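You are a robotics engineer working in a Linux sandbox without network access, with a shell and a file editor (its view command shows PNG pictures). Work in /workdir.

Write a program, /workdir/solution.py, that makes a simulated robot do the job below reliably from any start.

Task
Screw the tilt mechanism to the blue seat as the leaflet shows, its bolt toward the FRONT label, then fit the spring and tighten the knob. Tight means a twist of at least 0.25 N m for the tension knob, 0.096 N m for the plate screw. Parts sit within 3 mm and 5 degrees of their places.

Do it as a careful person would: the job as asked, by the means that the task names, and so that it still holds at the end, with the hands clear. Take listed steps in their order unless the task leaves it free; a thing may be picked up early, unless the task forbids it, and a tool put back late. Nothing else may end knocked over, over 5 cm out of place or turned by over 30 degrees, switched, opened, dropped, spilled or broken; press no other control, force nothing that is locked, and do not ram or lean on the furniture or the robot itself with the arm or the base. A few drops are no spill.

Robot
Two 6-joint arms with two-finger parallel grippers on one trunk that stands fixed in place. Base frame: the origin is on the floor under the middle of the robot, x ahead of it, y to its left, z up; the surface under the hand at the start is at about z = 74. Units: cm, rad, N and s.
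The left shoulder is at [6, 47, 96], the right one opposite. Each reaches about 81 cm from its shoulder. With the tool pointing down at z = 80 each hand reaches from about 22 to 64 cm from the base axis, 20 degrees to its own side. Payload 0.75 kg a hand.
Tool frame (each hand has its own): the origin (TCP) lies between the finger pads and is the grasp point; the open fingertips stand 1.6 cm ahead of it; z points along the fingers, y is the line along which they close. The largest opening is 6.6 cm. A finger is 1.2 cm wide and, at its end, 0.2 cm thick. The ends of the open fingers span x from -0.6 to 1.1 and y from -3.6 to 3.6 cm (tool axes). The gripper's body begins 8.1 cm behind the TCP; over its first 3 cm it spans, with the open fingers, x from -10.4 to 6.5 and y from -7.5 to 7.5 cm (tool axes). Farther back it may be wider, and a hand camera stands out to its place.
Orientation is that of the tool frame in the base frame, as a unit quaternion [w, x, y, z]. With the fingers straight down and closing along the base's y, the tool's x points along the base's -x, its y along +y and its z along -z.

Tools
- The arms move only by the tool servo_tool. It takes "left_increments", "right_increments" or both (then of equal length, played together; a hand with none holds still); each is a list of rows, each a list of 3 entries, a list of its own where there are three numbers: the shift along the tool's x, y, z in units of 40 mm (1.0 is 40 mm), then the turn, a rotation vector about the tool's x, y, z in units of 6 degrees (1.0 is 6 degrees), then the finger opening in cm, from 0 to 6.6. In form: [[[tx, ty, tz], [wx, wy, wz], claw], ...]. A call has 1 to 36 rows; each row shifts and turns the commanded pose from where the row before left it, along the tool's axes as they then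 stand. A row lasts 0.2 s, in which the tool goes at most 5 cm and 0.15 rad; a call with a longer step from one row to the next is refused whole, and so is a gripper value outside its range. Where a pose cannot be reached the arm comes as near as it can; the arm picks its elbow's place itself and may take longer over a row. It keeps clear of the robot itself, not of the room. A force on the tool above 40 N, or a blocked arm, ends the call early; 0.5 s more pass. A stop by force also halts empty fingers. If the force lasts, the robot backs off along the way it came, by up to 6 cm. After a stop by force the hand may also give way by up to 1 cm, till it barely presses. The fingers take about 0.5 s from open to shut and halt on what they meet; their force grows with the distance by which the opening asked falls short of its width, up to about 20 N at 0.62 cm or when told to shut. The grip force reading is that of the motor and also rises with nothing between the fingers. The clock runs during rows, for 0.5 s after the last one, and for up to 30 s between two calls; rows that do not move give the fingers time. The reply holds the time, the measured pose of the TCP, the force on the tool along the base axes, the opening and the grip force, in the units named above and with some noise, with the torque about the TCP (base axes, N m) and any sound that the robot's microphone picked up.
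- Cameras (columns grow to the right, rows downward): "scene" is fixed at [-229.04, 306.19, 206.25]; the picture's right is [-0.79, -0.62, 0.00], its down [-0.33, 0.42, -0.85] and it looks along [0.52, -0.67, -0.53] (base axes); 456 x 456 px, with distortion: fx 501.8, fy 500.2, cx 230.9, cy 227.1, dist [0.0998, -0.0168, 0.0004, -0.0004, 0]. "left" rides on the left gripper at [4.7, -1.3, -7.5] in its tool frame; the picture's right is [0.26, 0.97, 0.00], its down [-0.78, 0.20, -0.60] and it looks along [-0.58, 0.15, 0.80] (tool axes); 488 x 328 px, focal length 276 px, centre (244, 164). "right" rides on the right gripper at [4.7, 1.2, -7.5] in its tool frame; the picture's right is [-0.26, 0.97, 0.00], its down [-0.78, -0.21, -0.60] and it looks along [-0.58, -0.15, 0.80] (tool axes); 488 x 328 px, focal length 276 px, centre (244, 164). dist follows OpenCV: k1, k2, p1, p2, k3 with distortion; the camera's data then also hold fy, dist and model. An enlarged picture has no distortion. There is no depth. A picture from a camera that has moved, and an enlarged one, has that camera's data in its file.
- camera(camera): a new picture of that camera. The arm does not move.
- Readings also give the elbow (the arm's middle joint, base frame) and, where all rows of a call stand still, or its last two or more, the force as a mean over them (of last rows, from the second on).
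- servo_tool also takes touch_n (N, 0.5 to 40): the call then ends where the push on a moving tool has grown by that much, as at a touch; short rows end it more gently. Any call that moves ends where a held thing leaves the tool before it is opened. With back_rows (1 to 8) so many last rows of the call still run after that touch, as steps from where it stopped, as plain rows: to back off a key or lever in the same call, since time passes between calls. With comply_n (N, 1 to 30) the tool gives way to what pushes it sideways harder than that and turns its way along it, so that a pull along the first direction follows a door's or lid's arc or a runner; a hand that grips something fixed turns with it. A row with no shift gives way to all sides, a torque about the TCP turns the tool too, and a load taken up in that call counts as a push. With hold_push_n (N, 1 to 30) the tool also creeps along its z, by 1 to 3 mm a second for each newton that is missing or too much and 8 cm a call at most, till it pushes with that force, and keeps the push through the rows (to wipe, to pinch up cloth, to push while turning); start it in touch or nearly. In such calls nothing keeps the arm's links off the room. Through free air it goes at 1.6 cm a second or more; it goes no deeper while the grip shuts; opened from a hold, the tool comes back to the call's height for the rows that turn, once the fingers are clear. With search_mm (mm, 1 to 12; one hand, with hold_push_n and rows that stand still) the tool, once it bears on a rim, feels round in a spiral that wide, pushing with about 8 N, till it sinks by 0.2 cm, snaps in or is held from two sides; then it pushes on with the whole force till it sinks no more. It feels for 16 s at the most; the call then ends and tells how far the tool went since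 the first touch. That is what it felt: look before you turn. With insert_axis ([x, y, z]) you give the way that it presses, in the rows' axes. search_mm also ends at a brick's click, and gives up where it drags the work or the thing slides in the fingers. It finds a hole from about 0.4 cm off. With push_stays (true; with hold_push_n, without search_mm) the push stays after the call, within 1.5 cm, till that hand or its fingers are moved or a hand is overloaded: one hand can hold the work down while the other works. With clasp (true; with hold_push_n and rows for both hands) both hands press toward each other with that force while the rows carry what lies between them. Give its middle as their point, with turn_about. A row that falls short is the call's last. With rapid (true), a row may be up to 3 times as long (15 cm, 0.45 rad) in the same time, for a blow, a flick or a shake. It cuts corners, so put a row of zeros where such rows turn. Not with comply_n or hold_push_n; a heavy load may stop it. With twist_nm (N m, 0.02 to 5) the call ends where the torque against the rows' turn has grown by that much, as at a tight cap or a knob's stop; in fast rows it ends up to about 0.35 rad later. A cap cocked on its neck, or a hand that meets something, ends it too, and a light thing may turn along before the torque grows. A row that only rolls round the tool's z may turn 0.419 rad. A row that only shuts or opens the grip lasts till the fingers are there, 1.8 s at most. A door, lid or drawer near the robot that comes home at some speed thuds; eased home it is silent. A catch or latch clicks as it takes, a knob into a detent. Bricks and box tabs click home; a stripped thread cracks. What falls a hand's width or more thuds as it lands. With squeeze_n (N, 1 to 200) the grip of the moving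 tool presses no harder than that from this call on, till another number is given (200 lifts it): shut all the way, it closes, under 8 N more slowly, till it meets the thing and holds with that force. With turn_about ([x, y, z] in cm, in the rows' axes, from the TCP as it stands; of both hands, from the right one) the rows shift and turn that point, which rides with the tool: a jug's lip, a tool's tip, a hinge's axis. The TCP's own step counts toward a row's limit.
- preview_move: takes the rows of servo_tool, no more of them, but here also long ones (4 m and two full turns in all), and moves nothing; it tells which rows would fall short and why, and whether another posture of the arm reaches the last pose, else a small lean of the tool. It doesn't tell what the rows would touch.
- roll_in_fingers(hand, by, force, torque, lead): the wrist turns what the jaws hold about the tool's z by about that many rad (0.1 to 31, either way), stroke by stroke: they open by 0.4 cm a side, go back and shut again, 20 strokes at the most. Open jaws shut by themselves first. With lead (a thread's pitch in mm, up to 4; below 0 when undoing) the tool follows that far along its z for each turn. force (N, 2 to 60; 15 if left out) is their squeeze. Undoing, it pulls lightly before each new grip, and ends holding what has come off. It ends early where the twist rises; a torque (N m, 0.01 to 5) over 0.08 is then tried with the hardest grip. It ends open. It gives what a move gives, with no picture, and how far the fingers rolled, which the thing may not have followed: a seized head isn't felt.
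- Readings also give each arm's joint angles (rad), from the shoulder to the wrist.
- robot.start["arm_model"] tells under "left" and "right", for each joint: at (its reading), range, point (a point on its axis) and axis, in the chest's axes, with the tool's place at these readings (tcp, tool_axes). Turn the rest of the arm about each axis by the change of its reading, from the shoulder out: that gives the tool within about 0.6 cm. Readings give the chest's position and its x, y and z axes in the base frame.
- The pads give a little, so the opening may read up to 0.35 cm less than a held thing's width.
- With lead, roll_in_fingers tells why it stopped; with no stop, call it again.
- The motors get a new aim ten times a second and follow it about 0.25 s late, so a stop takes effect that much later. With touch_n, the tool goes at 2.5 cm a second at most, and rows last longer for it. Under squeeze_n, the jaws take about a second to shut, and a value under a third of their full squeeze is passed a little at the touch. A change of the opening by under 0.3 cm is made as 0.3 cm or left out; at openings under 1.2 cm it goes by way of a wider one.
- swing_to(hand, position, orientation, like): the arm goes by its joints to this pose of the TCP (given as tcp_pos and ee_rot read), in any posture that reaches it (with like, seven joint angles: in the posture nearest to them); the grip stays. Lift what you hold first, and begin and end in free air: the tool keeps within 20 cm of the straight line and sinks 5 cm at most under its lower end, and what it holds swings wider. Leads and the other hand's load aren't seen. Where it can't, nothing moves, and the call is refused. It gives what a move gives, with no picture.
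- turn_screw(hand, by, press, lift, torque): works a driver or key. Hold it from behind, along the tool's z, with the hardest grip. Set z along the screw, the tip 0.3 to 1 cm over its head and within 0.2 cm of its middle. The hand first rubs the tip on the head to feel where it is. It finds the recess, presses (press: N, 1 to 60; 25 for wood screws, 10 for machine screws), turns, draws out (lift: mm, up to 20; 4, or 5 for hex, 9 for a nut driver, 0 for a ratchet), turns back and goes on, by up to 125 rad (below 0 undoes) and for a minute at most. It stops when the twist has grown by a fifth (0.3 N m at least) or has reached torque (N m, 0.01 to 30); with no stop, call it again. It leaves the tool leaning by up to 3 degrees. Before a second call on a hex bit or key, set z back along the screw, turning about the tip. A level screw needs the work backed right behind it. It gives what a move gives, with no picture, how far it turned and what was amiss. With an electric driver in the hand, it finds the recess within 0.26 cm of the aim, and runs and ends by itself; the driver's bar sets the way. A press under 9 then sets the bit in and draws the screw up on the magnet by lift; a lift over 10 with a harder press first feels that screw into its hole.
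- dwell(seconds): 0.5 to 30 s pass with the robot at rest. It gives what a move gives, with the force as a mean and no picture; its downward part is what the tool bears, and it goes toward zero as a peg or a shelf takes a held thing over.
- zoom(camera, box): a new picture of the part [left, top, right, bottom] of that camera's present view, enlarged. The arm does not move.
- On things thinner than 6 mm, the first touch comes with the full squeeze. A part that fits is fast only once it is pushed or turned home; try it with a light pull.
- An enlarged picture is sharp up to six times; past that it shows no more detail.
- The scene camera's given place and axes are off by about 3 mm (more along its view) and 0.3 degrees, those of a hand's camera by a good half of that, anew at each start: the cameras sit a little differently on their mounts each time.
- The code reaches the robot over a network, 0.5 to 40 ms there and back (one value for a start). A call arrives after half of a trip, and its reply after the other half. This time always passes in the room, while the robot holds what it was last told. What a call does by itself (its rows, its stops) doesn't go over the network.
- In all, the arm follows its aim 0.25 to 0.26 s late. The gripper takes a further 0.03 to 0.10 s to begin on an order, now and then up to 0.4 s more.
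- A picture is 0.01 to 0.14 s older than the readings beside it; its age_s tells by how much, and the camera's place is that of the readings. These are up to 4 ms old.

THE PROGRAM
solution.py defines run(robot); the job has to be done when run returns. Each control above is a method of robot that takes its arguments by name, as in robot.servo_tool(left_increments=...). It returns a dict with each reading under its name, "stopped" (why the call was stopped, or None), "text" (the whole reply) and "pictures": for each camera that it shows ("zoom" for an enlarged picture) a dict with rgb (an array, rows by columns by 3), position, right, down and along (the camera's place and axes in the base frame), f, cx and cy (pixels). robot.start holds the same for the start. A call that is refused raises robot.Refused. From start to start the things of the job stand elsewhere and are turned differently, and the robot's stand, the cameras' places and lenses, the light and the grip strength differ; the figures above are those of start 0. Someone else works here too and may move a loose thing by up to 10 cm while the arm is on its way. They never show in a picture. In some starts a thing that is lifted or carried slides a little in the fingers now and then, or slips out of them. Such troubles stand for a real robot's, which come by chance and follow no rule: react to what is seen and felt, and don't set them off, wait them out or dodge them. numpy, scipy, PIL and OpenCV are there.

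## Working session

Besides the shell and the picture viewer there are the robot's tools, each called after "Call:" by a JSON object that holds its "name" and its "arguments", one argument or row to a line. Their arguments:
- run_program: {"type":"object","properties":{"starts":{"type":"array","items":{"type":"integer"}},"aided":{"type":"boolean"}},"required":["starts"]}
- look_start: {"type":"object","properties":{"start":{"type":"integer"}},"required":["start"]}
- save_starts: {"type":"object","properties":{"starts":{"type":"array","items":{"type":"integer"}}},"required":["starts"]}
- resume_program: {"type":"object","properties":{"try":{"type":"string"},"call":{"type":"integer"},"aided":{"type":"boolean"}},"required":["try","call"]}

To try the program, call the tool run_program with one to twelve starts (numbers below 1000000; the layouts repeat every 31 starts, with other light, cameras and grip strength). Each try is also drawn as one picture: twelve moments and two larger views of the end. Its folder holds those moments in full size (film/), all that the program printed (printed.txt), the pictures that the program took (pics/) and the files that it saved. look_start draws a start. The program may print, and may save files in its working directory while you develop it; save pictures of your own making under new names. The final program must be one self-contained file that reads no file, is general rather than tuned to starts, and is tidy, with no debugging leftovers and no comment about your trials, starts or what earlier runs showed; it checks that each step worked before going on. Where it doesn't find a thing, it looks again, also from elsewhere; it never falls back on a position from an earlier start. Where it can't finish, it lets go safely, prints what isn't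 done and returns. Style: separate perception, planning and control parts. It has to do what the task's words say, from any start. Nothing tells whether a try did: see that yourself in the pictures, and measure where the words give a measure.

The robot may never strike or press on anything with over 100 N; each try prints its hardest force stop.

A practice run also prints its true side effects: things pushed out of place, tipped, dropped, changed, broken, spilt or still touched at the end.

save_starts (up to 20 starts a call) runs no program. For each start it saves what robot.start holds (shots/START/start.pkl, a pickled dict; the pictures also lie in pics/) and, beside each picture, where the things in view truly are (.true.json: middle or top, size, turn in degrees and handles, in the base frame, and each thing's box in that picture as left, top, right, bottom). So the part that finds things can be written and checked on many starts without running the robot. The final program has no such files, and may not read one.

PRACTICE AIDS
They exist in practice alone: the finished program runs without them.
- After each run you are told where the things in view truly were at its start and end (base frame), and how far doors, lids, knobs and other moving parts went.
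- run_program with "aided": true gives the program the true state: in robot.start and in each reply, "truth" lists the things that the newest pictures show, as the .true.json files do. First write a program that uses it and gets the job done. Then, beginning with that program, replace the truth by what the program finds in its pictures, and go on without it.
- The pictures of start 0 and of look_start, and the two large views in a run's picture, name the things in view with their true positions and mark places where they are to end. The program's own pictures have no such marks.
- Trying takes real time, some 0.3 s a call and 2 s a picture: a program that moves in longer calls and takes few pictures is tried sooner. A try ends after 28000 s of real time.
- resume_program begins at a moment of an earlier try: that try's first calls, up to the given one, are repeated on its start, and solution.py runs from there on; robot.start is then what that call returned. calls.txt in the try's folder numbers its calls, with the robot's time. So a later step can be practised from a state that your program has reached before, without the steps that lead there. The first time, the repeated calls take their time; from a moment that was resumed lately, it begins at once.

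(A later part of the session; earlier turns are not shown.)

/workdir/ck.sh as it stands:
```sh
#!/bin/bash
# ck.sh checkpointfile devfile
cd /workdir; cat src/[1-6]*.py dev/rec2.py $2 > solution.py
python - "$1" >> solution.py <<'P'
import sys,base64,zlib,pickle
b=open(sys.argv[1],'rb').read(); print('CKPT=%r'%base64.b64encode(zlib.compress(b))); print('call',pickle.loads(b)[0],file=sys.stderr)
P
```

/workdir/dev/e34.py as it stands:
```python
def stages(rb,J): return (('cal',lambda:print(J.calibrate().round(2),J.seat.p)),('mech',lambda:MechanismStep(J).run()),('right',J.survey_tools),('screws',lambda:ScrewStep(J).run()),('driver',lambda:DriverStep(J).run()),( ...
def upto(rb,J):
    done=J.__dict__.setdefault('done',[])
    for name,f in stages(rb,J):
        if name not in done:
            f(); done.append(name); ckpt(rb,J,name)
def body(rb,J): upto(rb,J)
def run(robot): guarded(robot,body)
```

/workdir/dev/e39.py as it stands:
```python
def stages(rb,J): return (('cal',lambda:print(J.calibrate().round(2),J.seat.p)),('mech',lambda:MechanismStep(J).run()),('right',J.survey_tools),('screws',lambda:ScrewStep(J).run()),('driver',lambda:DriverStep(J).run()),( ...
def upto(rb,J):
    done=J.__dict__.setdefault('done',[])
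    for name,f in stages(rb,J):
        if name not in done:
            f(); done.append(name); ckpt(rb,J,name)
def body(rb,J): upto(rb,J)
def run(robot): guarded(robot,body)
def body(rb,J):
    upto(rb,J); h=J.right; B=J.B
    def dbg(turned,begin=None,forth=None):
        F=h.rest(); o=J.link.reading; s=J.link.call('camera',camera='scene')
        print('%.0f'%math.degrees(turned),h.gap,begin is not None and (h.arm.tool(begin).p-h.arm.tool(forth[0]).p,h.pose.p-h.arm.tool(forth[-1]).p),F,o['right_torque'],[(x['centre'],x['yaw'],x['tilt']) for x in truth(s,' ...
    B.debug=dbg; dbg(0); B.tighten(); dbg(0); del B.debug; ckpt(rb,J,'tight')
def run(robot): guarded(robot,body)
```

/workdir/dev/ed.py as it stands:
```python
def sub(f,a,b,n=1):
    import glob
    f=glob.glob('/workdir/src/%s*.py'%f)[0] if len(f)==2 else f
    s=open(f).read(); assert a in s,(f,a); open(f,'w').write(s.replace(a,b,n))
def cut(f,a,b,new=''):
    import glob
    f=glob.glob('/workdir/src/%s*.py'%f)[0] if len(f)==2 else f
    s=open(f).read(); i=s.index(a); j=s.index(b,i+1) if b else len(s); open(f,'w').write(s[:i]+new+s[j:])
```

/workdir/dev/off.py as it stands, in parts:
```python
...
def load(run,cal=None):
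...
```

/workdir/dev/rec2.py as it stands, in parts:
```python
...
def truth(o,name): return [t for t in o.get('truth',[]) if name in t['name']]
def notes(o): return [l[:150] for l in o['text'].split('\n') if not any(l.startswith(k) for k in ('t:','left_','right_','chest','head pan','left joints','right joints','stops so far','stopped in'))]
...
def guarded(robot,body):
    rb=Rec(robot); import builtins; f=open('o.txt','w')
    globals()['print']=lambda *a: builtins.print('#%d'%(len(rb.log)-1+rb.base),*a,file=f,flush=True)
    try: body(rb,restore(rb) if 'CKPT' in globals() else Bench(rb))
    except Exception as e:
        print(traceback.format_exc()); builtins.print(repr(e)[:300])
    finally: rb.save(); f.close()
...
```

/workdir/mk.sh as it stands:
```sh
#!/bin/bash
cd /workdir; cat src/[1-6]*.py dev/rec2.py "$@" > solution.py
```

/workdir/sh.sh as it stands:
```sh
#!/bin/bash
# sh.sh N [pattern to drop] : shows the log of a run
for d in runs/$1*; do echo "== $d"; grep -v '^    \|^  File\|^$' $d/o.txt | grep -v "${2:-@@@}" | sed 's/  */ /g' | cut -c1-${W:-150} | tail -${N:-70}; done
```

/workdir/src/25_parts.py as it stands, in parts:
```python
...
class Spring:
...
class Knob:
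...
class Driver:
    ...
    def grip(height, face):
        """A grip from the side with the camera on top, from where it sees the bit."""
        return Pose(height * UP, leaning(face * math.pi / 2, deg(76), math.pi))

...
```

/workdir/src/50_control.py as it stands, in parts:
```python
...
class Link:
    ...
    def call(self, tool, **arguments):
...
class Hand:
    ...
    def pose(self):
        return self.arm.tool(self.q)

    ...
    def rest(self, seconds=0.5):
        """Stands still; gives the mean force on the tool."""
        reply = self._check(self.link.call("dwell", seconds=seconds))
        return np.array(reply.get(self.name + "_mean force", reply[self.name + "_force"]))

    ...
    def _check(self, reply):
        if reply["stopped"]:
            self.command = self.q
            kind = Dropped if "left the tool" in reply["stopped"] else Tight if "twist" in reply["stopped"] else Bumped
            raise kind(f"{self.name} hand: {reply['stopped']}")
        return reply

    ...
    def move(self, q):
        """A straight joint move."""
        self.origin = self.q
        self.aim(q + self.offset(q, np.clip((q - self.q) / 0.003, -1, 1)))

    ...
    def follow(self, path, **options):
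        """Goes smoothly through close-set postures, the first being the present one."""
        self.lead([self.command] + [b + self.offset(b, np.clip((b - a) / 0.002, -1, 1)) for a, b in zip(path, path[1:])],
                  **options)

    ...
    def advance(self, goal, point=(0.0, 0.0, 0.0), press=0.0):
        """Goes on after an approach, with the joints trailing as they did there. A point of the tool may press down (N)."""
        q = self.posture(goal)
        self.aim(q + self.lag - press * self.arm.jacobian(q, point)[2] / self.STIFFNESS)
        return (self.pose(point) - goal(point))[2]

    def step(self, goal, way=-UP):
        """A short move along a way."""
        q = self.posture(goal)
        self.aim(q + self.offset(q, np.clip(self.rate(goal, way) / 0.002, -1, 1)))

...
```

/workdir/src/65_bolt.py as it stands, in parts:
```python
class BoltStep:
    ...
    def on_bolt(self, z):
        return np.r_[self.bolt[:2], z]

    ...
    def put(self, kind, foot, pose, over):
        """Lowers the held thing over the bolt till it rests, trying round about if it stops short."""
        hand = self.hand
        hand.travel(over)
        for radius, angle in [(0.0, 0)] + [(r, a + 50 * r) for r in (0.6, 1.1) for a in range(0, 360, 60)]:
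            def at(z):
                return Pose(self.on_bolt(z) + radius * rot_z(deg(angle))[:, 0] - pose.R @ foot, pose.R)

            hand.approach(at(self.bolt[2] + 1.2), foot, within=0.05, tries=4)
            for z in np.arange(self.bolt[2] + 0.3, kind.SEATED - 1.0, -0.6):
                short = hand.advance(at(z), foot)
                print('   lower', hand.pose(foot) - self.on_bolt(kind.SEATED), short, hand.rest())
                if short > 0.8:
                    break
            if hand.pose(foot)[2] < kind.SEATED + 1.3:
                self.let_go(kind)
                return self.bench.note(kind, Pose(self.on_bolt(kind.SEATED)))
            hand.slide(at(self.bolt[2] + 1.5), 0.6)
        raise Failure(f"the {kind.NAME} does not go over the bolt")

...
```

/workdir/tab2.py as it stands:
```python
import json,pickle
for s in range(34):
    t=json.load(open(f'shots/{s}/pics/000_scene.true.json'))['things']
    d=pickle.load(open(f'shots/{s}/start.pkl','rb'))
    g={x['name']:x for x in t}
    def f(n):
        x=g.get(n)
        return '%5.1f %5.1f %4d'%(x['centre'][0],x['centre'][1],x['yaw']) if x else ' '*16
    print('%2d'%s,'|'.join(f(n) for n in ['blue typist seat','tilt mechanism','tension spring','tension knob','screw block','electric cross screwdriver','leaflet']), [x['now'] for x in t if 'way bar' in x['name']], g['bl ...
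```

```bash
cd /workdir; cat t35.py; python t35.py 074_start0 driver 070_start0 right 880 916 2>&1 | cut -c1-220 || true
```

```text
exec(open('dev/off.py').read())
run,ck,src,hn,lo,hi=sys.argv[1:7]; tip=np.array(eval(sys.argv[7])) if len(sys.argv)>7 else np.zeros(3)
J,V,L=loadck('runs/'+run,ck,'runs/'+src); h=getattr(J,hn)
for i in range(int(lo),int(hi)+1):
    n,kw,o=L[i]
    if 'left_tcp_pos' not in o or n in('camera','zoom'): print(i,n); continue
    q=h.arm.joints_of(o); P=h.arm.tool(q); c=np.delete(kw['like'],2) if kw.get('hand')==hn else None
    print(i,n[:5],o['t'],P(tip).round(2),'q',q.round(2),'c-q',None if c is None else ((c-q)*1000).round().astype(int),'F',o.get(hn+'_mean force',o[hn+'_force']),o[hn+'_finger_gap'],o[hn+'_gripper_force'],(o['stopped'] or '')[20:50],[x[:40] for x in notes(o) if 'heard' in x] or '')
880 servo 914.0 [ 42.3  -30.65  81.13] q [ 0.41  0.3   2.13 -0.03  0.49  0.06] c-q None F [-0.5, 0.2, -3.6] 5.34 19.9  
881 swing 916.5 [ 45.93   0.62 104.49] q [ 0.7   0.41  1.47  1.27  0.61 -1.07] c-q [  1  -7 -16  16  -1  -7] F [-3.0, -2.7, -0.6] 5.34 20.1  
882 swing 917.9 [43.25  3.34 99.28] q [ 0.76  0.62  1.07  0.63  1.01 -0.51] c-q [  3  -5 -25  -6   7  11] F [-5.0, -4.4, -1.2] 5.34 20.4  
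883 swing 919.4 [47.03 -1.3  94.95] q [ 0.83  0.84  0.64 -0.03  1.43  0.07] c-q [  3  -8 -16  -2   1   5] F [-5.5, -5.9, -2.0] 5.34 20.0  
884 swing 920.2 [46.32 -0.44 94.72] q [ 0.85  0.86  0.61 -0.02  1.45  0.06] c-q [  1  -5 -23   3   5  -6] F [-5.1, -5.1, -1.0] 5.34 20.3  
885 swing 920.9 [47.34 -1.25 93.86] q [ 0.83  0.86  0.65 -0.03  1.41  0.07] c-q [  1 -45   1  -5  -6   6] F [6.2, 7.7, 0.7] 5.34 19.6  
886 swing 921.7 [46.12 -0.22 94.74] q [ 0.85  0.86  0.61 -0.02  1.45  0.06] c-q [  0 -10 -20  -1   6  -1] F [-5.4, -6.0, -2.7] 5.34 19.9  
887 swing 922.5 [47.18 -1.13 94.03] q [ 0.83  0.86  0.64 -0.03  1.42  0.07] c-q [  1 -49   8  -4 -12   3] F [7.0, 7.1, -0.3] 5.34 19.6  
888 swing 923.2 [47.21 -1.15 93.4 ] q [ 0.83  0.85  0.68 -0.03  1.39  0.07] c-q [  1 -46  10  -4 -14   2] F [6.4, 6.9, 0.6] 5.34 19.9  
889 dwell 924.2 [47.2  -1.16 93.39] q [ 0.83  0.85  0.68 -0.03  1.39  0.07] c-q None F [6.14, 6.9, 0.11] 5.34 19.4  
890 swing 925.0 [47.19 -1.15 92.78] q [ 0.83  0.85  0.71 -0.03  1.36  0.07] c-q [  1 -44   6  -3 -12   1] F [6.3, 7.3, -0.6] 5.34 20.5  
891 dwell 926.0 [47.19 -1.2  92.69] q [ 0.83  0.85  0.71 -0.03  1.36  0.07] c-q None F [6.39, 7.05, -0.05] 5.34 20.4  
892 swing 926.7 [47.18 -1.16 92.18] q [ 0.83  0.84  0.73 -0.03  1.34  0.07] c-q [  1 -42   3  -3 -10   1] F [6.7, 6.6, 0.1] 5.34 20.0  
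893 dwell 927.7 [47.19 -1.16 92.19] q [ 0.83  0.84  0.73 -0.03  1.34  0.07] c-q None F [6.25, 6.99, -0.13] 5.34 19.8  
894 swing 928.5 [47.19 -1.17 91.72] q [ 0.83  0.84  0.75 -0.03  1.32  0.07] c-q [  1 -40   2  -3 -10   0] F [5.0, 6.2, -1.1] 5.34 19.5  
895 dwell 929.5 [47.19 -1.16 91.73] q [ 0.83  0.84  0.75 -0.03  1.32  0.07] c-q None F [5.86, 5.75, -0.1] 5.34 19.7  
896 swing 930.2 [47.27 -1.08 91.54] q [ 0.83  0.84  0.76 -0.03  1.31  0.07] c-q [  1 -37  10  -3 -13   0] F [5.0, 5.0, 0.4] 5.34 19.8  
897 dwell 931.2 [47.25 -1.09 91.54] q [ 0.83  0.84  0.76 -0.03  1.31  0.07] c-q None F [4.78, 4.64, 0.43] 5.34 20.0  
898 swing 932.0 [47.29 -1.08 91.19] q [ 0.83  0.84  0.77 -0.03  1.29  0.07] c-q [  1 -34  12  -3 -15   0] F [3.1, 4.8, -0.5] 5.34 20.3  
899 dwell 933.0 [47.28 -1.08 91.18] q [ 0.83  0.84  0.77 -0.03  1.29  0.07] c-q None F [3.69, 4.26, 0.1] 5.34 19.5  
900 servo 935.1 [47.11 -1.08 94.55] q [ 0.83  0.85  0.64 -0.03  1.42  0.07] c-q None F [-4.1, -5.4, -2.0] 5.34 20.3  
901 swing 935.9 [46.69  0.05 95.31] q [ 0.85  0.91  0.5  -0.02  1.5   0.06] c-q [  1 -14  -7   1  -4  -6] F [-3.1, -3.5, -0.4] 5.34 19.8  
902 swing 936.7 [47.66 -0.85 94.1 ] q [ 0.83  0.9   0.56 -0.03  1.46  0.07] c-q [  0 -46   2  -3  -9   2] F [7.1, 8.1, 0.2] 5.34 20.2  
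903 swing 937.5 [47.73 -0.9  93.21] q [ 0.83  0.89  0.61 -0.04  1.41  0.07] c-q [  1 -43  -5   1  -3   0] F [7.9, 7.9, 0.0] 5.34 19.5  
904 dwell 938.5 [47.73 -0.89 93.24] q [ 0.83  0.89  0.62 -0.04  1.41  0.07] c-q None F [7.47, 7.56, 0.27] 5.34 20.0  
905 swing 939.2 [47.77 -0.86 92.83] q [ 0.83  0.88  0.64 -0.03  1.39  0.07] c-q [  1 -42   1   0  -5   0] F [6.9, 7.0, 0.5] 5.34 20.0  
906 dwell 940.2 [47.77 -0.86 92.84] q [ 0.83  0.88  0.64 -0.03  1.39  0.07] c-q None F [6.47, 6.84, 0.03] 5.34 19.6  
907 swing 941.0 [47.78 -0.84 92.41] q [ 0.83  0.88  0.65 -0.03  1.37  0.07] c-q [  1 -42   6   0  -9  -2] F [4.6, 6.1, 0.1] 5.34 19.7  
908 dwell 942.0 [47.77 -0.84 92.43] q [ 0.83  0.88  0.65 -0.03  1.37  0.07] c-q None F [4.27, 4.73, -0.28] 5.34 19.4  
909 swing 942.7 [47.8  -0.83 91.92] q [ 0.83  0.88  0.67 -0.03  1.35  0.07] c-q [  1 -41   7   0 -10  -1] F [5.5, 6.3, 0.0] 5.34 19.2  
910 dwell 943.7 [47.79 -0.83 91.93] q [ 0.83  0.88  0.68 -0.03  1.35  0.07] c-q None F [5.23, 6.08, 0.0] 5.34 19.8  
911 swing 944.5 [47.78 -0.83 91.48] q [ 0.83  0.88  0.69 -0.04  1.34  0.07] c-q [  1 -38   8   1 -12  -1] F [5.5, 6.3, -0.3] 5.34 19.8  
912 dwell 945.5 [47.79 -0.83 91.47] q [ 0.83  0.88  0.7  -0.04  1.34  0.07] c-q None F [5.24, 5.69, 0.21] 5.34 19.6  
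913 swing 946.2 [47.82 -0.79 91.14] q [ 0.83  0.87  0.72 -0.04  1.31  0.07] c-q [  0 -33   6   1  -9  -1] F [4.9, 5.8, 2.9] 5.34 19.5  
914 dwell 947.2 [47.82 -0.78 91.15] q [ 0.83  0.87  0.72 -0.04  1.31  0.07] c-q None F [5.02, 5.76, 2.83] 5.34 19.9  
915 servo 949.3 [47.61 -0.78 94.54] q [ 0.83  0.89  0.56 -0.03  1.46  0.06] c-q None F [-4.9, -5.6, -1.1] 5.34 19.7  
916 swing 950.1 [46.1   0.4  95.18] q [ 0.86  0.9   0.52 -0.02  1.49  0.06] c-q [  0 -15  -5   1  -7  -3] F [-5.2, -5.9, -2.0] 5.34 19.9  
```

```bash
cd /workdir; cat > /tmp/e.py <<'E'
exec(open('dev/ed.py').read())
cut('65',"                short = hand.advance(at(z), foot)","                print('   lower'",'''                hand.step(at(z))
                short = hand.pose(foot)[2] - z
''')
sub('65',"short, hand.rest())","short)")
E
python /tmp/e.py; ./ck.sh runs/070_start0/driver.ck dev/e39.py
```

```text
call 802
```

Call:
{"name": "resume_program", "arguments": {
  "try": "070_start0",
  "call": 802,
  "aided": true
}}

```text
start 0: the program ran to its end; ended at 1220 s after 221 calls; force stops 0; side effects: ty knob is still touched; picture: runs/075_start0/film.png
truly, at the start (base frame, cm): blue typist seat middle [47.0, 3.5, 76.9], turned -90.0 degrees; tilt mechanism middle [47.9, 42.5, 78.9], turned -103.0 degrees; tension knob middle [41.6, -31.6, 76.4], turned -64.0 degrees; plate screw middle [33.4, -34.1, 76.2], turned -84.0 degrees; electric cross screwdriver middle [53.2, -35.9, 89.9], turned -114.0 degrees; way bar (green end pushed in: it drives in; red: o middle [52.7, -35.7, 84.8], slid to 0.5 (shut -0.5, open 0.5); cross screwdriver middle [56.6, -28.3, 84.1], turned -114.0 degrees; screw block middle [32.9, -28.9, 75.0], turned -84.0 degrees; tool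 block middle [54.9, -32.0, 77.5], turned -114.0 degrees
truly, at the end (base frame, cm): blue typist seat middle [47.0, 3.5, 76.9], turned -91.0 degrees; tilt mechanism middle [52.3, 3.3, 84.7], turned -90.0 degrees; tension knob middle [46.9, -2.1, 87.7], turned -54.0 degrees; cross screwdriver middle [56.4, -28.2, 84.1], turned -114.0 degrees; leaflet middle [79.0, -4.1, 87.3], turned -93.0 degrees; tool block middle [54.9, -32.0, 77.5], turned -114.0 degrees; electric cross screwdriver middle [53.0, -36.0, 89.9], turned -107.0 degrees
truly, parts that move: way bar (green end pushed in: it drives in; red: o slides from -5 (shut) to 5 (open) mm: 5 at the start, 5 to 5 on the way, 5 at the end; electric cross screwdriver shaft turns from 0 (shut) to 360 (open) degrees: -9174.6 at the start, -9174.6 to -9174.6 on the way, -9174.6 at the end
Bumped('right hand: stopped in row 8 (right hand): the torque grew by the amount asked; the commanded pose is now the measured one')
```

```bash
cd /workdir; W=230 N=70 ./sh.sh 075
```

```text
== runs/075_start0
#806 bolt 0.81 [-0.06 0.04 0. ]
#815 take spring [ 0.573 0.541 -0.616] [ 0.229 0.754 -0.616] 0.051196007052445765
#817 stands 0.29
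#824 at [ 0.055 0.023 -0.027]
#825 gap 2.83 [ 0.007 0.147 -0.05 ]
#836 lower [-0.02 -0.008 6.022] 0.011775070289274936
#837 lower [-0.005 -0.046 5.398] -0.012485988826355765
#838 lower [ 0.057 -0.027 4.805] -0.004618954640903894
#839 lower [ 0.042 -0.022 4.132] -0.07817241603812874
#840 lower [-0.01 -0.023 3.441] -0.16930439020717358
#841 lower [-0.073 0.066 2.982] -0.027749796200197352
#842 lower [-0.027 0.055 2.409] -0.0011127771532386532
#843 lower [-0.036 -0.001 1.808] -0.0021926412162542874
#844 lower [-0.04 0.023 1.233] 0.02339295620991777
#845 lower [-0.004 0.018 0.632] 0.02174347294062784
#846 lower [0.018 0.019 0.095] 0.08495805966531123
#847 lower [0.103 0.152 0.089] 0.6789576885829405
#859 take tension knob [ 0.236 0.105 -0.966] [ 0.173 0.193 -0.966] 0.02375858032681638
#861 stands 0.97
#864 at [-0.022 0.076 -0.002]
#865 gap 5.34 [ 0.104 0.017 -0.034]
#874 lower [-0.017 -0.022 3.832] 0.02180259324831013
#875 lower [0.038 0.027 3.414] 0.20391041142057986
#876 lower [-0.016 0.058 3.05 ] 0.4398020127973581
#877 lower [-0.003 0.123 2.429] 0.4192607432742079
#878 lower [-0.08 0.03 1.537] 0.12658877844120298
#879 lower [-0.058 0.095 1.065] 0.2545942856092722
#880 lower [0.03 0.072 0.784] 0.5742016585734149
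#881 lower [0.09 0.094 0.696] 1.086431609733495
#885 checkpoint bolt call 885 t 918.5 cpu 4
#887 0 6.6 False [-4.68 -5.49 -1.74] [0.08, -0.06, 0.02] [([47.0, -2.1, 88.4], -38.0, 0)]
#888 stroke 25 [ 0.68 0.902 0.79 0.476 1.316 -1.234] [ 0.984 0.903 0.791 -0.537 1.318 1.369] [-0.155 0.475 -0.866]
#899 120 5.31 (array([-0.021, -0.004, 0.041]), array([-0.023, -0.004, 0.134])) [-3.48 -5.79 -0.43] [0.01, -0.04, 0.09] [([47.0, -2.1, 88.4], -157.0, 0)]
#906 240 5.29 (array([-0.053, 0.018, 0.164]), array([ 0.031, -0.04 , 0.267])) [-2.31 -5.14 0.08] [-0.1, -0.01, 0.1] [([47.0, -2.1, 88.4], 84.0, 0)]
#913 360 5.29 (array([-0.094, 0.053, 0.18 ]), array([ 0.026, -0.056, 0.279])) [-5.08 -7.77 1.34] [0.16, 0.09, 0.09] [([46.9, -2.1, 88.3], -35.0, 0)]
#920 480 5.24 (array([-0.094, 0.078, 0.208]), array([ 0.068, -0.094, 0.309])) [-4.64 -7.19 1.13] [0.04, -0.03, 0.11] [([46.9, -2.1, 88.3], -154.0, 0)]
#927 600 5.24 (array([-0.075, 0.031, 0.199]), array([ 0.031, -0.074, 0.323])) [-4.29 -7.03 1.73] [0.0, -0.01, 0.11] [([46.9, -2.1, 88.2], 88.0, 0)]
#934 720 5.22 (array([-0.071, 0.023, 0.206]), array([ 0.002, -0.076, 0.326])) [-3.9 -6.46 1.45] [0.09, 0.05, 0.08] [([46.9, -2.1, 88.2], -31.0, 0)]
#941 840 5.2 (array([-0.079, 0.06 , 0.188]), array([ 0.039, -0.063, 0.296])) [-4.38 -6.44 2.04] [0.19, 0.05, 0.07] [([46.9, -2.1, 88.2], -150.0, 0)]
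#948 960 5.2 (array([-0.074, 0.033, 0.146]), array([ 0.006, -0.057, 0.299])) [-4.62 -7.25 0.89] [-0.02, -0.04, 0.08] [([46.9, -2.1, 88.1], 91.0, 0)]
#955 1080 5.2 (array([-0.089, 0.049, 0.228]), array([ 0.056, -0.059, 0.355])) [-4.17 -7.14 1.38] [-0.12, -0.04, 0.08] [([46.9, -2.1, 88.1], -28.0, 0)]
#962 1200 5.17 (array([-0.108, -0.002, 0.214]), array([-0.009, -0.048, 0.352])) [-4.37 -6.46 1.52] [0.02, -0.06, 0.13] [([46.9, -2.1, 88.0], -147.0, 0)]
#969 1320 5.2 (array([-0.114, -0.023, 0.141]), array([-0.055, -0.045, 0.278])) [-4.35 -7.34 1.34] [0.09, 0.07, 0.06] [([46.9, -2.1, 88.0], 93.0, 0)]
#976 1440 5.2 (array([-0.148, -0.001, 0.183]), array([-0.014, -0.07 , 0.3 ])) [-4.41 -7.7 1.3 ] [0.16, 0.06, 0.08] [([46.9, -2.1, 87.9], -27.0, 0)]
#983 1560 5.2 (array([-0.148, 0.044, 0.16 ]), array([ 0.023, -0.068, 0.29 ])) [-4.53 -7.21 0.66] [0.03, -0.05, 0.09] [([46.9, -2.1, 87.9], -146.0, 0)]
#990 1680 5.2 (array([-0.153, 0.052, 0.175]), array([ 0.017, -0.054, 0.29 ])) [-3.93 -6.37 0.67] [-0.02, 0.04, 0.11] [([46.9, -2.1, 87.9], 95.0, 0)]
#997 1800 5.2 (array([-0.125, 0.062, 0.157]), array([ 0.026, -0.054, 0.254])) [-2.42 -5.43 0.22] [0.0, 0.09, 0.11] [([46.9, -2.1, 87.8], -25.0, 0)]
#1004 1920 5.2 (array([-0.137, 0.107, 0.224]), array([ 0.081, -0.056, 0.336])) [-3.44 -5.94 1.38] [-0.02, 0.05, 0.15] [([46.9, -2.1, 87.8], -144.0, 0)]
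#1011 2040 5.22 (array([-0.15 , 0.109, 0.176]), array([ 0.094, -0.073, 0.288])) [-2.92 -5.98 0.35] [0.0, 0.02, 0.09] [([46.9, -2.1, 87.7], 96.0, 0)]
#1018 2160 5.22 (array([-0.123, 0.022, 0.126]), array([ 0.017, -0.042, 0.244])) [-4.66 -7.05 1.14] [0.07, -0.01, 0.1] [([46.9, -2.1, 87.7], -24.0, 0)]
#1023 Traceback (most recent call last):
<run_path>.Bumped: right hand: stopped in row 8 (right hand): the torque grew by the amount asked; the commanded pose is now the measured one
#1023 real 351 s, 222 calls
```

```bash
cd /workdir; sed -n 1012,1024p runs/075_start0/calls.txt; python - <<'E'
import pickle
L=pickle.load(open('runs/075_start0/log.pkl','rb'))
print(L[-1][2]['text'])
E
cat dev/e34.py - > dev/e40.py <<'E'
def body(rb,J):
    h=J.right; B=J.B; rb.base=1021
    point = B.on_bolt(Knob.SEATED + Knob.GRIP - Knob.TRAVEL / 2)
    stroke = h.planner.stroke(point, [Spring.NAME, Knob.NAME]); spare = (len(stroke) - 1) % 12
    stroke = stroke[spare // 2:][:len(stroke) - spare]
    h.opening=6.6; h.move(stroke[0]); h.grip(0.0)
    fine=[a+(b-a)*s for a,b in zip(stroke,stroke[1:]) for s in (0,0.5)]
    h.follow(fine[:7])
    for k in range(7,len(fine)):
        h.follow(fine[k-1:k+1]); F=h.rest(1.0); o=J.link.reading; s=J.link.call('camera',camera='scene')
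        print(k*2.5,'%.1f'%math.degrees(h.pose.yaw),h.gap,F,o.get('right_mean torque',o['right_torque']),[(x['centre'],x['yaw'],x['tilt']) for x in truth(s,'knob')],notes(o))
        if k>34: break
def run(robot): guarded(robot,body)
E
./ck.sh runs/075_start0/bolt.ck dev/e40.py
```

```text
1012 1192.9 s swing_to
1013 1194.2 s servo_tool
1014 1199.9 s servo_tool
1015 1201.7 s servo_tool
1016 1207.5 s servo_tool
1017 1208.5 s dwell
1018 1208.5 s camera
1019 1209.2 s swing_to
1020 1210.5 s servo_tool
1021 1216.4 s servo_tool
1022 1217.7 s servo_tool
1023 1220.3 s servo_tool
t: 1220.3
left_tcp_pos: [32.82, 48.4, 112.59]
left_ee_rot: [0.029, 0.029, 0.999, -0.008]
left_force: [0.1, 0.7, 0.0]
left_torque: [-0.04, 0.0, -0.01]
left_finger_gap: 6.58
left_gripper_force: 0.0
left_joint angles: [-0.068, -0.314, 0.0, 1.679, 0.021, 1.721, -0.122]
left_elbow: [2.41, 46.8, 126.39]
right_tcp_pos: [46.89, -2.25, 88.75]
right_ee_rot: [0.184, -0.593, 0.768, 0.155]
right_force: [-1.0, 1.1, -3.5]
right_torque: [0.02, -0.26, -0.22]
right_finger_gap: 5.22
right_gripper_force: 19.8
right_joint angles: [0.74, 0.707, 0.0, 1.154, 0.351, 0.906, -0.742]
right_elbow: [23.71, -30.8, 114.99]
right joints allow a turn about the tool's z of: [3.84, -2.269]
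chest position: [0.02, 0.02, 95.99]
chest axes: [[1.0, 0.0, -0.0001], [0.0, 1.0, -0.0001], [0.0001, 0.0001, 1.0]]
stopped in row 8 (right hand): the torque grew by the amount asked; the commanded pose is now the measured onecall 885
```

Call:
{"name": "resume_program", "arguments": {
  "try": "075_start0",
  "call": 1021,
  "aided": true
}}

```text
start 0: the program ran to its end; ended at 1293 s after 90 calls; force stops 0; side effects: ty knob is still touched; picture: runs/076_start0/film.png
truly, at the start (base frame, cm): blue typist seat middle [47.0, 3.5, 76.9], turned -90.0 degrees; tilt mechanism middle [47.9, 42.5, 78.9], turned -103.0 degrees; tension knob middle [41.6, -31.6, 76.4], turned -64.0 degrees; plate screw middle [33.4, -34.1, 76.2], turned -84.0 degrees; electric cross screwdriver middle [53.2, -35.9, 89.9], turned -114.0 degrees; way bar (green end pushed in: it drives in; red: o middle [52.7, -35.7, 84.8], slid to 0.5 (shut -0.5, open 0.5); cross screwdriver middle [56.6, -28.3, 84.1], turned -114.0 degrees; screw block middle [32.9, -28.9, 75.0], turned -84.0 degrees; tool block middle [54.9, -32.0, 77.5], turned -114.0 degrees
truly, at the end (base frame, cm): blue typist seat middle [46.2, 2.7, 76.9], turned -94.0 degrees; tilt mechanism middle [51.5, 2.2, 84.7], turned -94.0 degrees; tension knob middle [45.9, -2.9, 87.7], turned -68.0 degrees; plate screw middle [52.9, -8.4, 79.5], turned 35.0 degrees; plate screw middle [54.5, 12.6, 79.5], turned -110.0 degrees; cross screwdriver middle [56.4, -28.2, 84.1], turned -114.0 degrees; leaflet middle [79.0, -4.1, 87.3], turned -93.0 degrees; tool block middle [54.9, -32.0, 77.5], turned -114.0 degrees; electric cross screwdriver middle [53.0, -36.0, 89.9], turned -107.0 degrees
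truly, parts that move: way bar (green end pushed in: it drives in; red: o slides from -5 (shut) to 5 (open) mm: 5 at the start, 5 to 5 on the way, 5 at the end
```

```bash
cd /workdir; W=230 N=70 ./sh.sh 076
```

```text
== runs/076_start0
#1027 17.5 -89.1 5.2 [ 5.92 4.39 -0.95] [0.11, 0.36, 0.16] [] []
#1030 20.0 -91.8 5.2 [ 7.57 6.31 -1.13] [0.11, 0.41, 0.17] [] []
#1033 22.5 -94.0 5.2 [ 5.77 4.26 -0.9 ] [0.06, 0.44, 0.2] [] []
#1036 25.0 -96.5 5.2 [ 5.9 4.7 -0.96] [0.1, 0.41, 0.23] [] []
#1039 27.5 -98.4 5.2 [ 6.16 4.66 -1. ] [0.12, 0.37, 0.24] [] []
#1042 30.0 -100.4 5.2 [ 5.86 4.71 -1.99] [0.1, 0.6, 0.49] [] []
#1045 32.5 -102.8 5.2 [ 5.15 4.03 -2.34] [0.24, 0.22, 0.3] [] []
#1048 35.0 -104.7 5.22 [ 6.05 4.22 -1.15] [-0.03, 0.08, 0.3] [] []
#1051 37.5 -106.6 5.22 [ 7.66 6.33 -2.05] [0.07, 0.23, 0.44] [] []
#1054 40.0 -108.3 5.24 [ 6.99 5.78 -1.92] [0.08, 0.05, 0.51] [] []
#1057 42.5 -110.3 5.27 [ 4.96 4.06 -1.14] [-0.27, -0.19, 0.35] [] []
#1060 45.0 -112.8 5.29 [ 7.77 6.81 -5.18] [-0.05, -0.15, 0.42] [] []
#1063 47.5 -115.8 5.31 [ 8.97 8.17 -3.3 ] [-0.11, -0.04, 0.39] [] []
#1066 50.0 -118.0 5.29 [ 8.56 7.69 -4.66] [-0.11, -0.2, 0.39] [] []
#1069 52.5 -121.5 5.24 [10.35 9.96 -3.86] [-0.08, -0.16, 0.24] [] []
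#1072 55.0 -124.1 5.22 [ 7. 6.92 -5.81] [0.06, -0.23, 0.2] [] []
#1075 57.5 -126.6 5.17 [ 6.86 6.23 -2.99] [-0.07, -0.09, 0.31] [] []
#1078 60.0 -129.2 5.15 [ 6.88 6.44 -2.74] [-0.07, -0.03, 0.29] [] []
#1081 62.5 -131.8 5.13 [ 1.35 0.03 -4.42] [0.12, -0.09, 0.32] [] []
#1084 65.0 -134.1 5.13 [ 1.48 0.24 -3.77] [0.09, -0.08, 0.37] [] []
#1087 67.5 -136.3 5.13 [-1.55 -2.84 -0.64] [-0.07, -0.19, 0.25] [] []
#1090 70.0 -138.3 5.13 [ 0.03 -1.71 -1.46] [-0.07, -0.1, 0.38] [] []
#1093 72.5 -142.4 5.01 [ 2.46 0.76 -1.29] [-0.01, -0.07, 0.21] [] []
#1096 75.0 -144.6 4.95 [ 2.17 0.18 -2.08] [0.09, -0.14, 0.27] [] []
#1099 77.5 -146.5 4.9 [ 2.99 0.85 -2.25] [0.07, -0.14, 0.35] [] []
#1102 80.0 -148.9 4.85 [ 1.47 -0.94 -2.22] [0.0, -0.25, 0.31] [] []
#1105 82.5 -152.0 4.83 [ 3.47 1.24 -1.69] [0.13, 0.06, 0.37] [] []
#1108 85.0 -154.7 4.83 [ 1.77 -1.08 -2.32] [0.14, -0.03, 0.34] [] []
#1111 87.5 -157.1 4.78 [ 2.6 -1.06 -2.78] [-0.1, -0.14, 0.3] [] []
#1111 real 99 s, 91 calls
```

```bash
cd /workdir; cat par.sh; cat src/64_driver.py; python tab2.py 2>/dev/null | head -40
```

```text
#!/bin/bash
# par.sh name devfile runs... : embeds several checkpoints, chosen by the clock at the resume
cd /workdir; n=$1; f=$2; shift; shift; cat src/[1-6]*.py dev/rec2.py $f > solution.py
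python - $n "$@" >> solution.py <<'P'
import sys,base64,zlib,pickle
d={}
for r in sys.argv[2:]:
    b=open(f'{r}/{sys.argv[1]}.ck','rb').read(); n=pickle.loads(b)[0]; L=pickle.load(open(r+'/log.pkl','rb'))
    first=[l for l in open(r+'/o.txt') if 'checkpoint '+sys.argv[1]+' ' in l][-1].split(); t=float(first[first.index('t')+1])
    d[t]=base64.b64encode(zlib.compress(b)); print(r,'call',n,file=sys.stderr)
print('CKPT=%r'%d)
P


class DriverStep:
    """Drives the screws home with the electric driver, and puts that back."""

    LOW, APART, REACH = 14.3, 4.2, 72.0

    def __init__(self, bench):
        self.bench = bench
        self.hand = None
        self.grip = self.home = None
        self.driven = [False] * 4

    def find(self):
        """Finds the driver in either hole of the tool block."""
        bench = self.bench
        for _ in range(3):
            block = bench.places[ToolBlock]
            ends = [block, block @ Pose(R=rot_z(math.pi))]
            tops = np.array([end(ToolBlock.HOLE + Driver.LENGTH * UP) for end in ends])
            views = [bench.right.picture() for _ in bench.watch(bench.right, tops, (14, 24), (0, deg(50)), 2, 3, [Driver.NAME])]
            for end in ends if views else ():
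                pose = locate(views, Driver, end(ToolBlock.HOLE), 2.0)
                print('driver', pose and (pose.p - end(ToolBlock.HOLE), wrap(pose.yaw - end.yaw, math.pi / 2)))
                if pose is not None:
                    bench.note(ToolBlock, end)
                    return bench.note(Driver, Pose(pose.p, rot_z(end.yaw + wrap(pose.yaw - end.yaw, math.pi / 2))))
            bench.find(bench.right, ToolBlock, [block.p], 12)
        raise Failure("the electric screwdriver was not found")

    def plan_take(self):
        """The grip, the driver's pose that it turns it to, and the posture before it."""
        hand, place, options = self.bench.right, self.bench.places[Driver], []
        for face, twist in itertools.product(range(4), (0, 7, -7, 14, -14)):
            grip, turned = Driver.grip(self.LOW, face), place @ Pose(R=rot_z(deg(twist)))
            goal = turned @ grip
            for strain, q, before in hand.planner.stands(goal, goal.R[:, 2], 6.0, [Driver.NAME]):
                lift = hand.planner.line(q, goal.shifted(8.5 * UP))
                if lift is not None:
                    options.append((max(strain, hand.planner.strain(lift[-1])) + abs(twist) / 14, grip, turned, before))
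        if not options:
            raise Failure("no grip reaches the electric screwdriver")
        return min(options, key=lambda option: option[0])[1:]

    def grasp(self, hand, place, grip, before):
        """Grips the driver where it stands or is held out; tells if the fingers have it."""
        goal = place @ grip
        way = goal.R[:, 2]
        hand.grip(Hand.OPEN)
        hand.travel(before)
        hand.slide(goal.shifted(-1.2 * way))
        hand.approach(goal, way=way, within=0.08, tries=3)
        held = abs(hand.grip(0.0) - Driver.WIDTH) < 0.2
        print('gap', hand.gap, hand.q, hand.pose.p - goal.p)
        if not held:
            self.withdraw(hand)
        return held

    @staticmethod
    def withdraw(hand):
        hand.release(Hand.OPEN)
        hand.slide(hand.pose.shifted(-6 * hand.pose.R[:, 2]))

    def note_hold(self, hand, pose):
        self.hand, self.grip = hand, pose.inverse() @ hand.pose
        hand.hold(Driver.SPHERES, pose, Driver.WEIGHT, pivots=True)

    @property
    def pose(self):
        return self.hand.pose @ self.grip.inverse()

    def look(self):
        """Sees how the driver now sits in the hand; gives the enlarged picture of its bit."""
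        hand = self.hand
        pose = find_held_driver(hand.picture(), self.pose)
        if pose is None:
            raise Dropped("the electric screwdriver is not seen in the hand")
        view = hand.picture(pose.p, 4.5)
        pose = find_bit(view, pose)
        print('look', (self.pose.inverse() @ pose).p, np.degrees(log_rot((self.pose.inverse() @ pose).R)))
        self.note_hold(hand, pose)
        return view

    def take(self):
        bench, hand = self.bench, self.bench.right
        for _ in range(4):
            self.find()
            grip, place, before = self.plan_take()
            if self.grasp(hand, place, grip, before):
                self.home = bench.places[ToolBlock].inverse() @ bench.places[Driver]
                del bench.obstacles[Driver.NAME]
                self.note_hold(hand, place)
                for height in np.linspace(0.5, 9.0, 8):
                    hand.move(hand.posture((place @ self.grip).shifted(height * UP), swivel=True))
                print('lifted', self.pose.p - place.p, self.pose.R[:, 2], hand.q, hand.body.overloaded(hand.q))
                return
        raise Failure("the electric screwdriver could not be gripped")

    def stand(self, hand, grip, point, yaws=None):
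        """The best way to hold the driver upright on a point: (strain, the driver's pose, the posture over it), or None."""
        if yaws is None:
            heading = hand.arm.bearing(point) - math.atan2(grip.R[1, 2], grip.R[0, 2])
            yaws = [heading + side * deg(turn) for turn in (8, 16, 26, 40, 60, 85) for side in (-1, 1)]
        options = []
        for place in (Pose(point, rot_z(yaw)) for yaw in yaws):
            for strain, q, over in hand.planner.stands(place @ grip, -UP, 3.0, ["other arm"]):
                options.append((strain + hand.planner.distance(over, hand.q) / 150, strain, place, over))
        return min(options, key=lambda option: option[0])[1:] if options else None

    def hover(self, place, height):
        """Brings the tip true to a height over a place."""
        hand, goal = self.hand, (place @ self.grip).shifted(height * UP)
        if hand.pose.p[2] > goal.p[2] + 1:
            hand.step(goal.shifted(0.3 * UP))
        return hand.approach(goal, hand.pivot, tries=5)

    def press(self, place):
        """Sets the bit on a head and follows the screw down till the clutch clicks; tells if it did."""
        hand, link = self.hand, self.bench.link
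        clicks, heights = link.clicks, []
        hand.advance((place @ self.grip).shifted(-0.15 * UP))
        while link.clicks == clicks and (len(heights) < 7 or heights[-5] - heights[-1] > 0.06) and len(heights) < 40:
            heights.append(self.pose.p[2] - place.p[2])
            hand.advance((place @ self.grip).shifted((heights[-1] - 0.05) * UP), hand.pivot, min(2 * len(heights), 7))
            F = hand.rest()
            print('    press', self.pose.p - place.p, F, link.clicks - clicks)
        sunk = place.p[2] - self.pose.p[2]
        self.draw_out()
        return link.clicks > clicks and sunk > 0.4

    def draw_out(self):
        """Lifts the bit from the head, after turning back within its play so that it does not bind."""
        hand, seated = self.hand, self.pose
        for twist in (3, 6, 0, 9):
            hand.relax()
            hand.move(hand.posture(seated @ Pose(R=rot_z(deg(twist))) @ self.grip))
            hand.rise(0.3, 0.7)
            print('    out', twist, self.pose.p - seated.p, self.pose.yaw - seated.yaw)
            if self.pose.p[2] > seated.p[2] + 0.4:
                return hand.rise(1.0, 3.2)
        raise Failure("the bit sticks in a screw")

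    def drive(self, k):
        bench, hand = self.bench, self.hand
        plan = self.stand(hand, self.grip, bench.heads[k])
        print('drive', hand.name, k, plan and (plan[0], plan[2], hand.body.overloaded(plan[2])))
        if plan is None:
            raise Failure("a screw is out of the driver's reach")
        bench.make_room(hand, plan[2])
        hand.travel(plan[2])
        for radius, angle in [(0.0, 0), (0.0, 0)] + [(0.13, a) for a in range(0, 360, 72)]:
            head = find_head(self.look(), bench.heads[k], 0.4, False)
            place = Pose((bench.heads[k] if head is None else head) + radius * rot_z(deg(angle))[:, 0], rot_z(self.pose.yaw))
            print('hover', self.hover(place, 0.35), self.pose.p - place.p)
            if self.press(place):
                return
        raise Failure("a screw could not be driven home")

    def plan_handover(self, taker, grip):
        """Where to hold the driver out: the giver's posture, and the taker's posture before its grip."""
        giver, seat, options = self.hand, self.bench.seat.p, []
        heading = giver.arm.side * math.pi / 2 - math.atan2(self.grip.R[1, 2], self.grip.R[0, 2])
        for back, turn in itertools.product((11, 15, 19), (0, -15, 15)):
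            place = Pose([seat[0] - back, 0.0, Seat.TOP + 7], rot_z(heading + deg(turn)))
            give, take = place @ self.grip, place @ grip
            for gives, takes in itertools.product(*(hand.planner.stands(pose, pose.R[:, 2], 7.0, ["other arm"], 2.0)
                                                    for hand, pose in ((giver, give), (taker, take)))):
                cost = gives[0] + takes[0] + giver.planner.distance(gives[1], giver.q) / 150 + abs(place.p[0] - 33) / 20
                options.append((cost, gives[1], takes[2]))
        if not options:
            raise Failure("no place is found to hand the driver over")
        return min(options, key=lambda option: option[0])[1:]

    def hand_over(self):
        bench, giver = self.bench, self.hand
        taker = bench.other(giver)
        face = round(math.atan2(self.grip.R[1, 2], self.grip.R[0, 2]) / (math.pi / 2)) + 2
        for _ in range(3):
            self.look()
            grip = Driver.grip(self.grip.p[2] + (self.APART if taker is bench.left else -self.APART), face)
            out, before = self.plan_handover(taker, grip)
            bench.park(taker)
            giver.travel(out)
            self.look()
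            place = self.pose
            print('handover', place.p, place.R[:, 2], out, before, grip.p)
            if self.grasp(taker, place, grip, before):
                self.note_hold(taker, place)
                taker.relax()
                self.withdraw(giver)
                return bench.park(giver)
        raise Failure("the driver could not be handed over")

    def put_back(self):
        bench, hand = self.bench, self.hand
        for attempt in range(5):
            home = bench.places[ToolBlock] @ self.home
            mouth = np.r_[home.p[:2], TABLE + 7.0]
            plan = self.stand(hand, self.grip, mouth + 1.0 * UP, home.yaw + np.radians([0, 7, -7, 14, -14]))
            if plan is None:
                raise Failure("the driver's hole is out of reach")
            hand.travel(plan[2])
            self.look()
            mouth = find_mouth(hand.picture(mouth, 5.0), mouth, 1.5)
            if mouth is None:
                bench.find(bench.left, ToolBlock, [home.p * [1, 1, 0] + TABLE * UP], 12)
                continue
            place = Pose(mouth, rot_z(self.pose.yaw))
            self.hover(place, 0.5)
            if hand.advance((place @ self.grip).shifted(-0.9 * UP), hand.pivot) < 0.4:
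                hand.slide((place @ self.grip).shifted((home.p[2] - mouth[2]) * UP), 0.8)
                print('back', self.pose.p - home.p, self.pose.yaw - home.yaw)
                self.withdraw(hand)
                self.hand = None
                return bench.note(Driver, Pose([*mouth[:2], home.p[2]], place.R))
            hand.rise(0.5, 1.5, 3.0)
        raise Failure("the electric screwdriver could not be put back")

    def run(self):
        bench = self.bench
        left, right = bench.left, bench.right
        self.take()
        for hand in (right, left):
            for k in self.share(hand):
                if self.hand is not hand:
                    self.hand_over()
                self.drive(k)
                self.driven[k] = True
        if self.hand is not right:
            self.hand_over()
        self.put_back()

    def share(self, hand):
        """The screws that a hand is to drive: all if the right one reaches them, else those nearer to its shoulder."""
        bench = self.bench
        far = {arm: [norm((head - arm.arm.shoulder)[:2]) for head in bench.heads] for arm in (bench.left, bench.right)}
        by_right = [max(far[bench.right]) < self.REACH or a < b for a, b in zip(far[bench.right], far[bench.left])]
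        return sorted((k for k in range(4) if by_right[k] == (hand is bench.right) and not self.driven[k]), key=far[hand].__getitem__)
 0  47.0   3.5  -90| 47.9  42.5 -103|                | 41.6 -31.6  -64| 32.9 -28.9  -84| 53.2 -35.9 -114|                 [0.5] [36.0, 38.0, 5.8] set()
 1  60.9   6.3  -92| 54.2  43.3  -78| 52.6 -24.7 -123| 51.4 -33.5  -80| 42.2 -23.7  -80| 63.4 -35.3  -79|                 [0.5] [36.0, 38.0, 5.8] set()
 2  52.2   5.0   93| 53.1  44.4  -20| 49.4 -20.3  -72| 43.7 -30.5  -48| 33.9 -26.8  -93| 63.5 -34.6  -89|                 [0.5] [36.0, 38.0, 5.8] set()
 3  56.9   4.7  -90| 55.3  44.5    8| 57.0 -18.2  -67| 61.0 -26.9  -73| 44.3 -28.6  -88| 74.5 -33.5  -72|                 [0.5] [36.0, 38.0, 5.8] set()
 4  45.4   1.0  -89| 43.5  37.0  -83| 40.5 -26.6  -73| 39.0 -35.8  -82| 26.7 -27.7  -78| 50.1 -34.8 -127|                 [0.5] [36.0, 38.0, 5.8] set()
 5  46.4   5.0  -91| 47.5  38.5  -96| 47.2 -16.9   78| 35.9 -35.6  -99|                | 56.6 -32.3  -98|                 [0.5] [36.0, 38.0, 5.8] set()
 6  50.8   4.8  -89| 52.9  41.7  -98| 50.5 -23.8 -104| 47.9 -33.3 -115| 34.1 -24.3  -91| 65.2 -31.0  -61|                 [0.5] [36.0, 38.0, 5.8] set()
 7  50.7   5.0  -94| 47.8  43.4 -103| 47.3 -17.9   22| 43.3 -29.0  -97| 31.8 -23.6 -107| 57.8 -32.0 -103|                 [0.5] [36.0, 38.0, 5.8] set()
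 8  41.3  -1.5  -93| 46.1  38.0  -72| 37.7 -23.9  -92| 37.1 -34.1   41| 26.6 -33.6  -78| 46.6 -41.3  -93| 77.0   3.8  -94 [0.5] [36.0, 38.0, 5.8] set()
 9  49.0   4.3  -95| 42.6  39.8  -93| 40.1 -22.6  -92| 42.0 -35.6  -94| 29.9 -27.0  -88| 52.8 -34.0 -103|                 [0.5] [36.0, 38.0, 5.8] set()
10  52.8   0.0  -90| 58.6  37.8  -89| 48.1 -24.0  -89| 46.4 -35.4  -99| 36.2 -28.0 -103| 57.8 -36.0 -125|                 [0.5] [36.0, 38.0, 5.8] set()
11  42.5   0.9  -89| 42.6  37.6  -80| 42.8 -20.6  -96| 37.1 -38.1  -93| 28.0 -33.2  -94| 57.9 -33.7  -93| 74.9 -12.3  -92 [0.5] [36.0, 38.0, 5.8] set()
12  46.4   2.3  -92| 45.5  37.2  -86| 38.7 -21.8  -93| 39.8 -32.4 -102| 31.3 -29.7  -83| 56.1 -34.7  -72|                 [0.5] [36.0, 38.0, 5.8] set()
13  52.8   0.7  -86| 55.2  38.3 -101| 50.5 -31.0 -112| 46.8 -38.8  -57| 37.0 -31.5 -104| 65.4 -35.1  -80|                 [0.5] [36.0, 38.0, 5.8] set()
14  52.8   2.0  -89| 50.5  40.3  -94| 40.7 -20.5  111| 45.9 -32.6  -81| 34.1 -25.8  -91| 59.2 -32.2  -89|                 [0.5] [36.0, 38.0, 5.8] set()
15  48.5   3.4  -94| 43.2  41.1  -79| 38.9 -25.4   91| 42.7 -35.9  -84| 33.2 -29.0  -93| 56.0 -34.9 -100|                 [0.5] [36.0, 38.0, 5.8] set()
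16  42.4   4.2  -95| 42.3  39.7  -94| 33.5 -25.5  109| 35.3 -36.0  -17|                | 49.0 -36.8  -98|                 [0.5] [36.0, 38.0, 5.8] set()
17  50.3   4.7  -85| 45.1  42.1  -95| 46.4 -26.5  -86| 47.3 -36.1  -67|                | 58.0 -34.4 -102|                 [0.5] [36.0, 38.0, 5.8] set()
18  49.4   6.2  -92| 48.1  43.6  -94| 41.7 -19.0 -112| 38.3 -33.2   80| 29.8 -27.2  -83| 53.3 -31.6 -118|                 [0.5] [36.0, 38.0, 5.8] set()
19  57.7   4.4  -85| 64.0  40.3  -82| 50.5 -25.8  -64| 60.6 -25.2 -128| 43.4 -31.8  -83| 72.4 -33.2 -115|                 [0.5] [36.0, 38.0, 5.8] set()
20  46.1  -0.4  -92| 48.2  37.9  -73| 41.1 -27.0 -112| 40.8 -36.1  -89| 32.1 -29.2  -72| 53.0 -35.6 -126|                 [0.5] [36.0, 38.0, 5.8] set()
21  47.7   3.7  -94| 46.6  40.4  -85| 51.2 -21.6  -99| 42.3 -28.3   -7| 31.2 -29.2  -82| 63.5 -31.7 -110|                 [0.5] [36.0, 38.0, 5.8] set()
22  42.8  -1.5  -96| 48.8  36.5 -111| 32.2 -26.6 -133| 33.2 -36.2 -166| 25.2 -31.5  -93| 45.9 -40.2 -122|                 [0.5] [36.0, 38.0, 5.8] set()
23  48.7   3.2  -90| 54.5  40.8  -94|                | 42.3 -36.6  123| 30.8 -26.0 -101| 67.3 -31.3  -62|                 [0.5] [36.0, 38.0, 5.8] set()
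24  47.9   5.2  -86| 51.3  41.7  -92| 41.0 -24.4 -107| 39.1 -34.5   20| 30.7 -30.4  -92| 51.7 -34.3 -106|                 [0.5] [36.0, 38.0, 5.8] set()
25  57.1   0.2  -90| 57.8  36.0  -85|                | 48.7 -38.1  103| 35.4 -27.7  -81| 60.7 -38.0 -105|                 [0.5] [36.0, 38.0, 5.8] set()
26  47.7   3.4  -90| 43.6  42.2  -75|                | 41.3 -33.3  -97| 32.7 -29.3  -80| 60.0 -33.7 -123|                 [0.5] [36.0, 38.0, 5.8] set()
27  52.5   4.2  -89| 51.3  40.2 -100| 38.8 -18.0  -86|                | 37.1 -30.0  -74| 64.2 -33.7 -112|                 [0.5] [36.0, 38.0, 5.8] set()
28  41.7   5.9  -88| 39.3  39.1  -93| 35.3 -19.9 -123| 38.9 -27.5  -76|                | 50.4 -29.6  -78| 75.6  12.6  -91 [0.5] [36.0, 38.0, 5.8] set()
29  57.8   6.2  -89| 62.6  42.6  -94| 48.7 -24.7  -83| 55.4 -28.6   82| 40.1 -30.7 -101| 69.7 -29.7 -112|                 [0.5] [36.0, 38.0, 5.8] set()
30  48.5   4.8  -96| 45.8  42.6  -96| 40.2 -22.1 -112| 45.4 -30.0 -149| 32.1 -25.8 -106| 57.8 -36.2  -81|                 [0.5] [36.0, 38.0, 5.8] set()
31  47.0   3.5  -90| 47.9  42.5 -103| 50.9 -18.2 -159| 41.6 -31.6  -64| 32.8 -28.9  -84| 53.1 -35.9 -114|                 [0.5] [36.0, 38.0, 5.8] set()
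32  60.9   6.4  -92| 54.2  43.3  -78| 52.6 -24.7 -123| 51.4 -33.5  -80| 42.2 -23.6  -80| 63.4 -35.2  -79|                 [0.5] [36.0, 38.0, 5.8] set()
33  52.2   5.0   93| 53.1  44.4  -20| 49.4 -20.3  -72| 43.7 -30.5  -48| 33.9 -26.8  -93| 63.5 -34.6  -89|                 [0.5] [36.0, 38.0, 5.8] set()
```

```bash
cd /workdir; cat > /tmp/e.py <<'E'
exec(open('dev/ed.py').read())
sub('50','Tight if "twist" in reply["stopped"]','Tight if "torque grew" in reply["stopped"]')
E
python /tmp/e.py; ./mk.sh dev/e34.py
```

```text
(no output)
```

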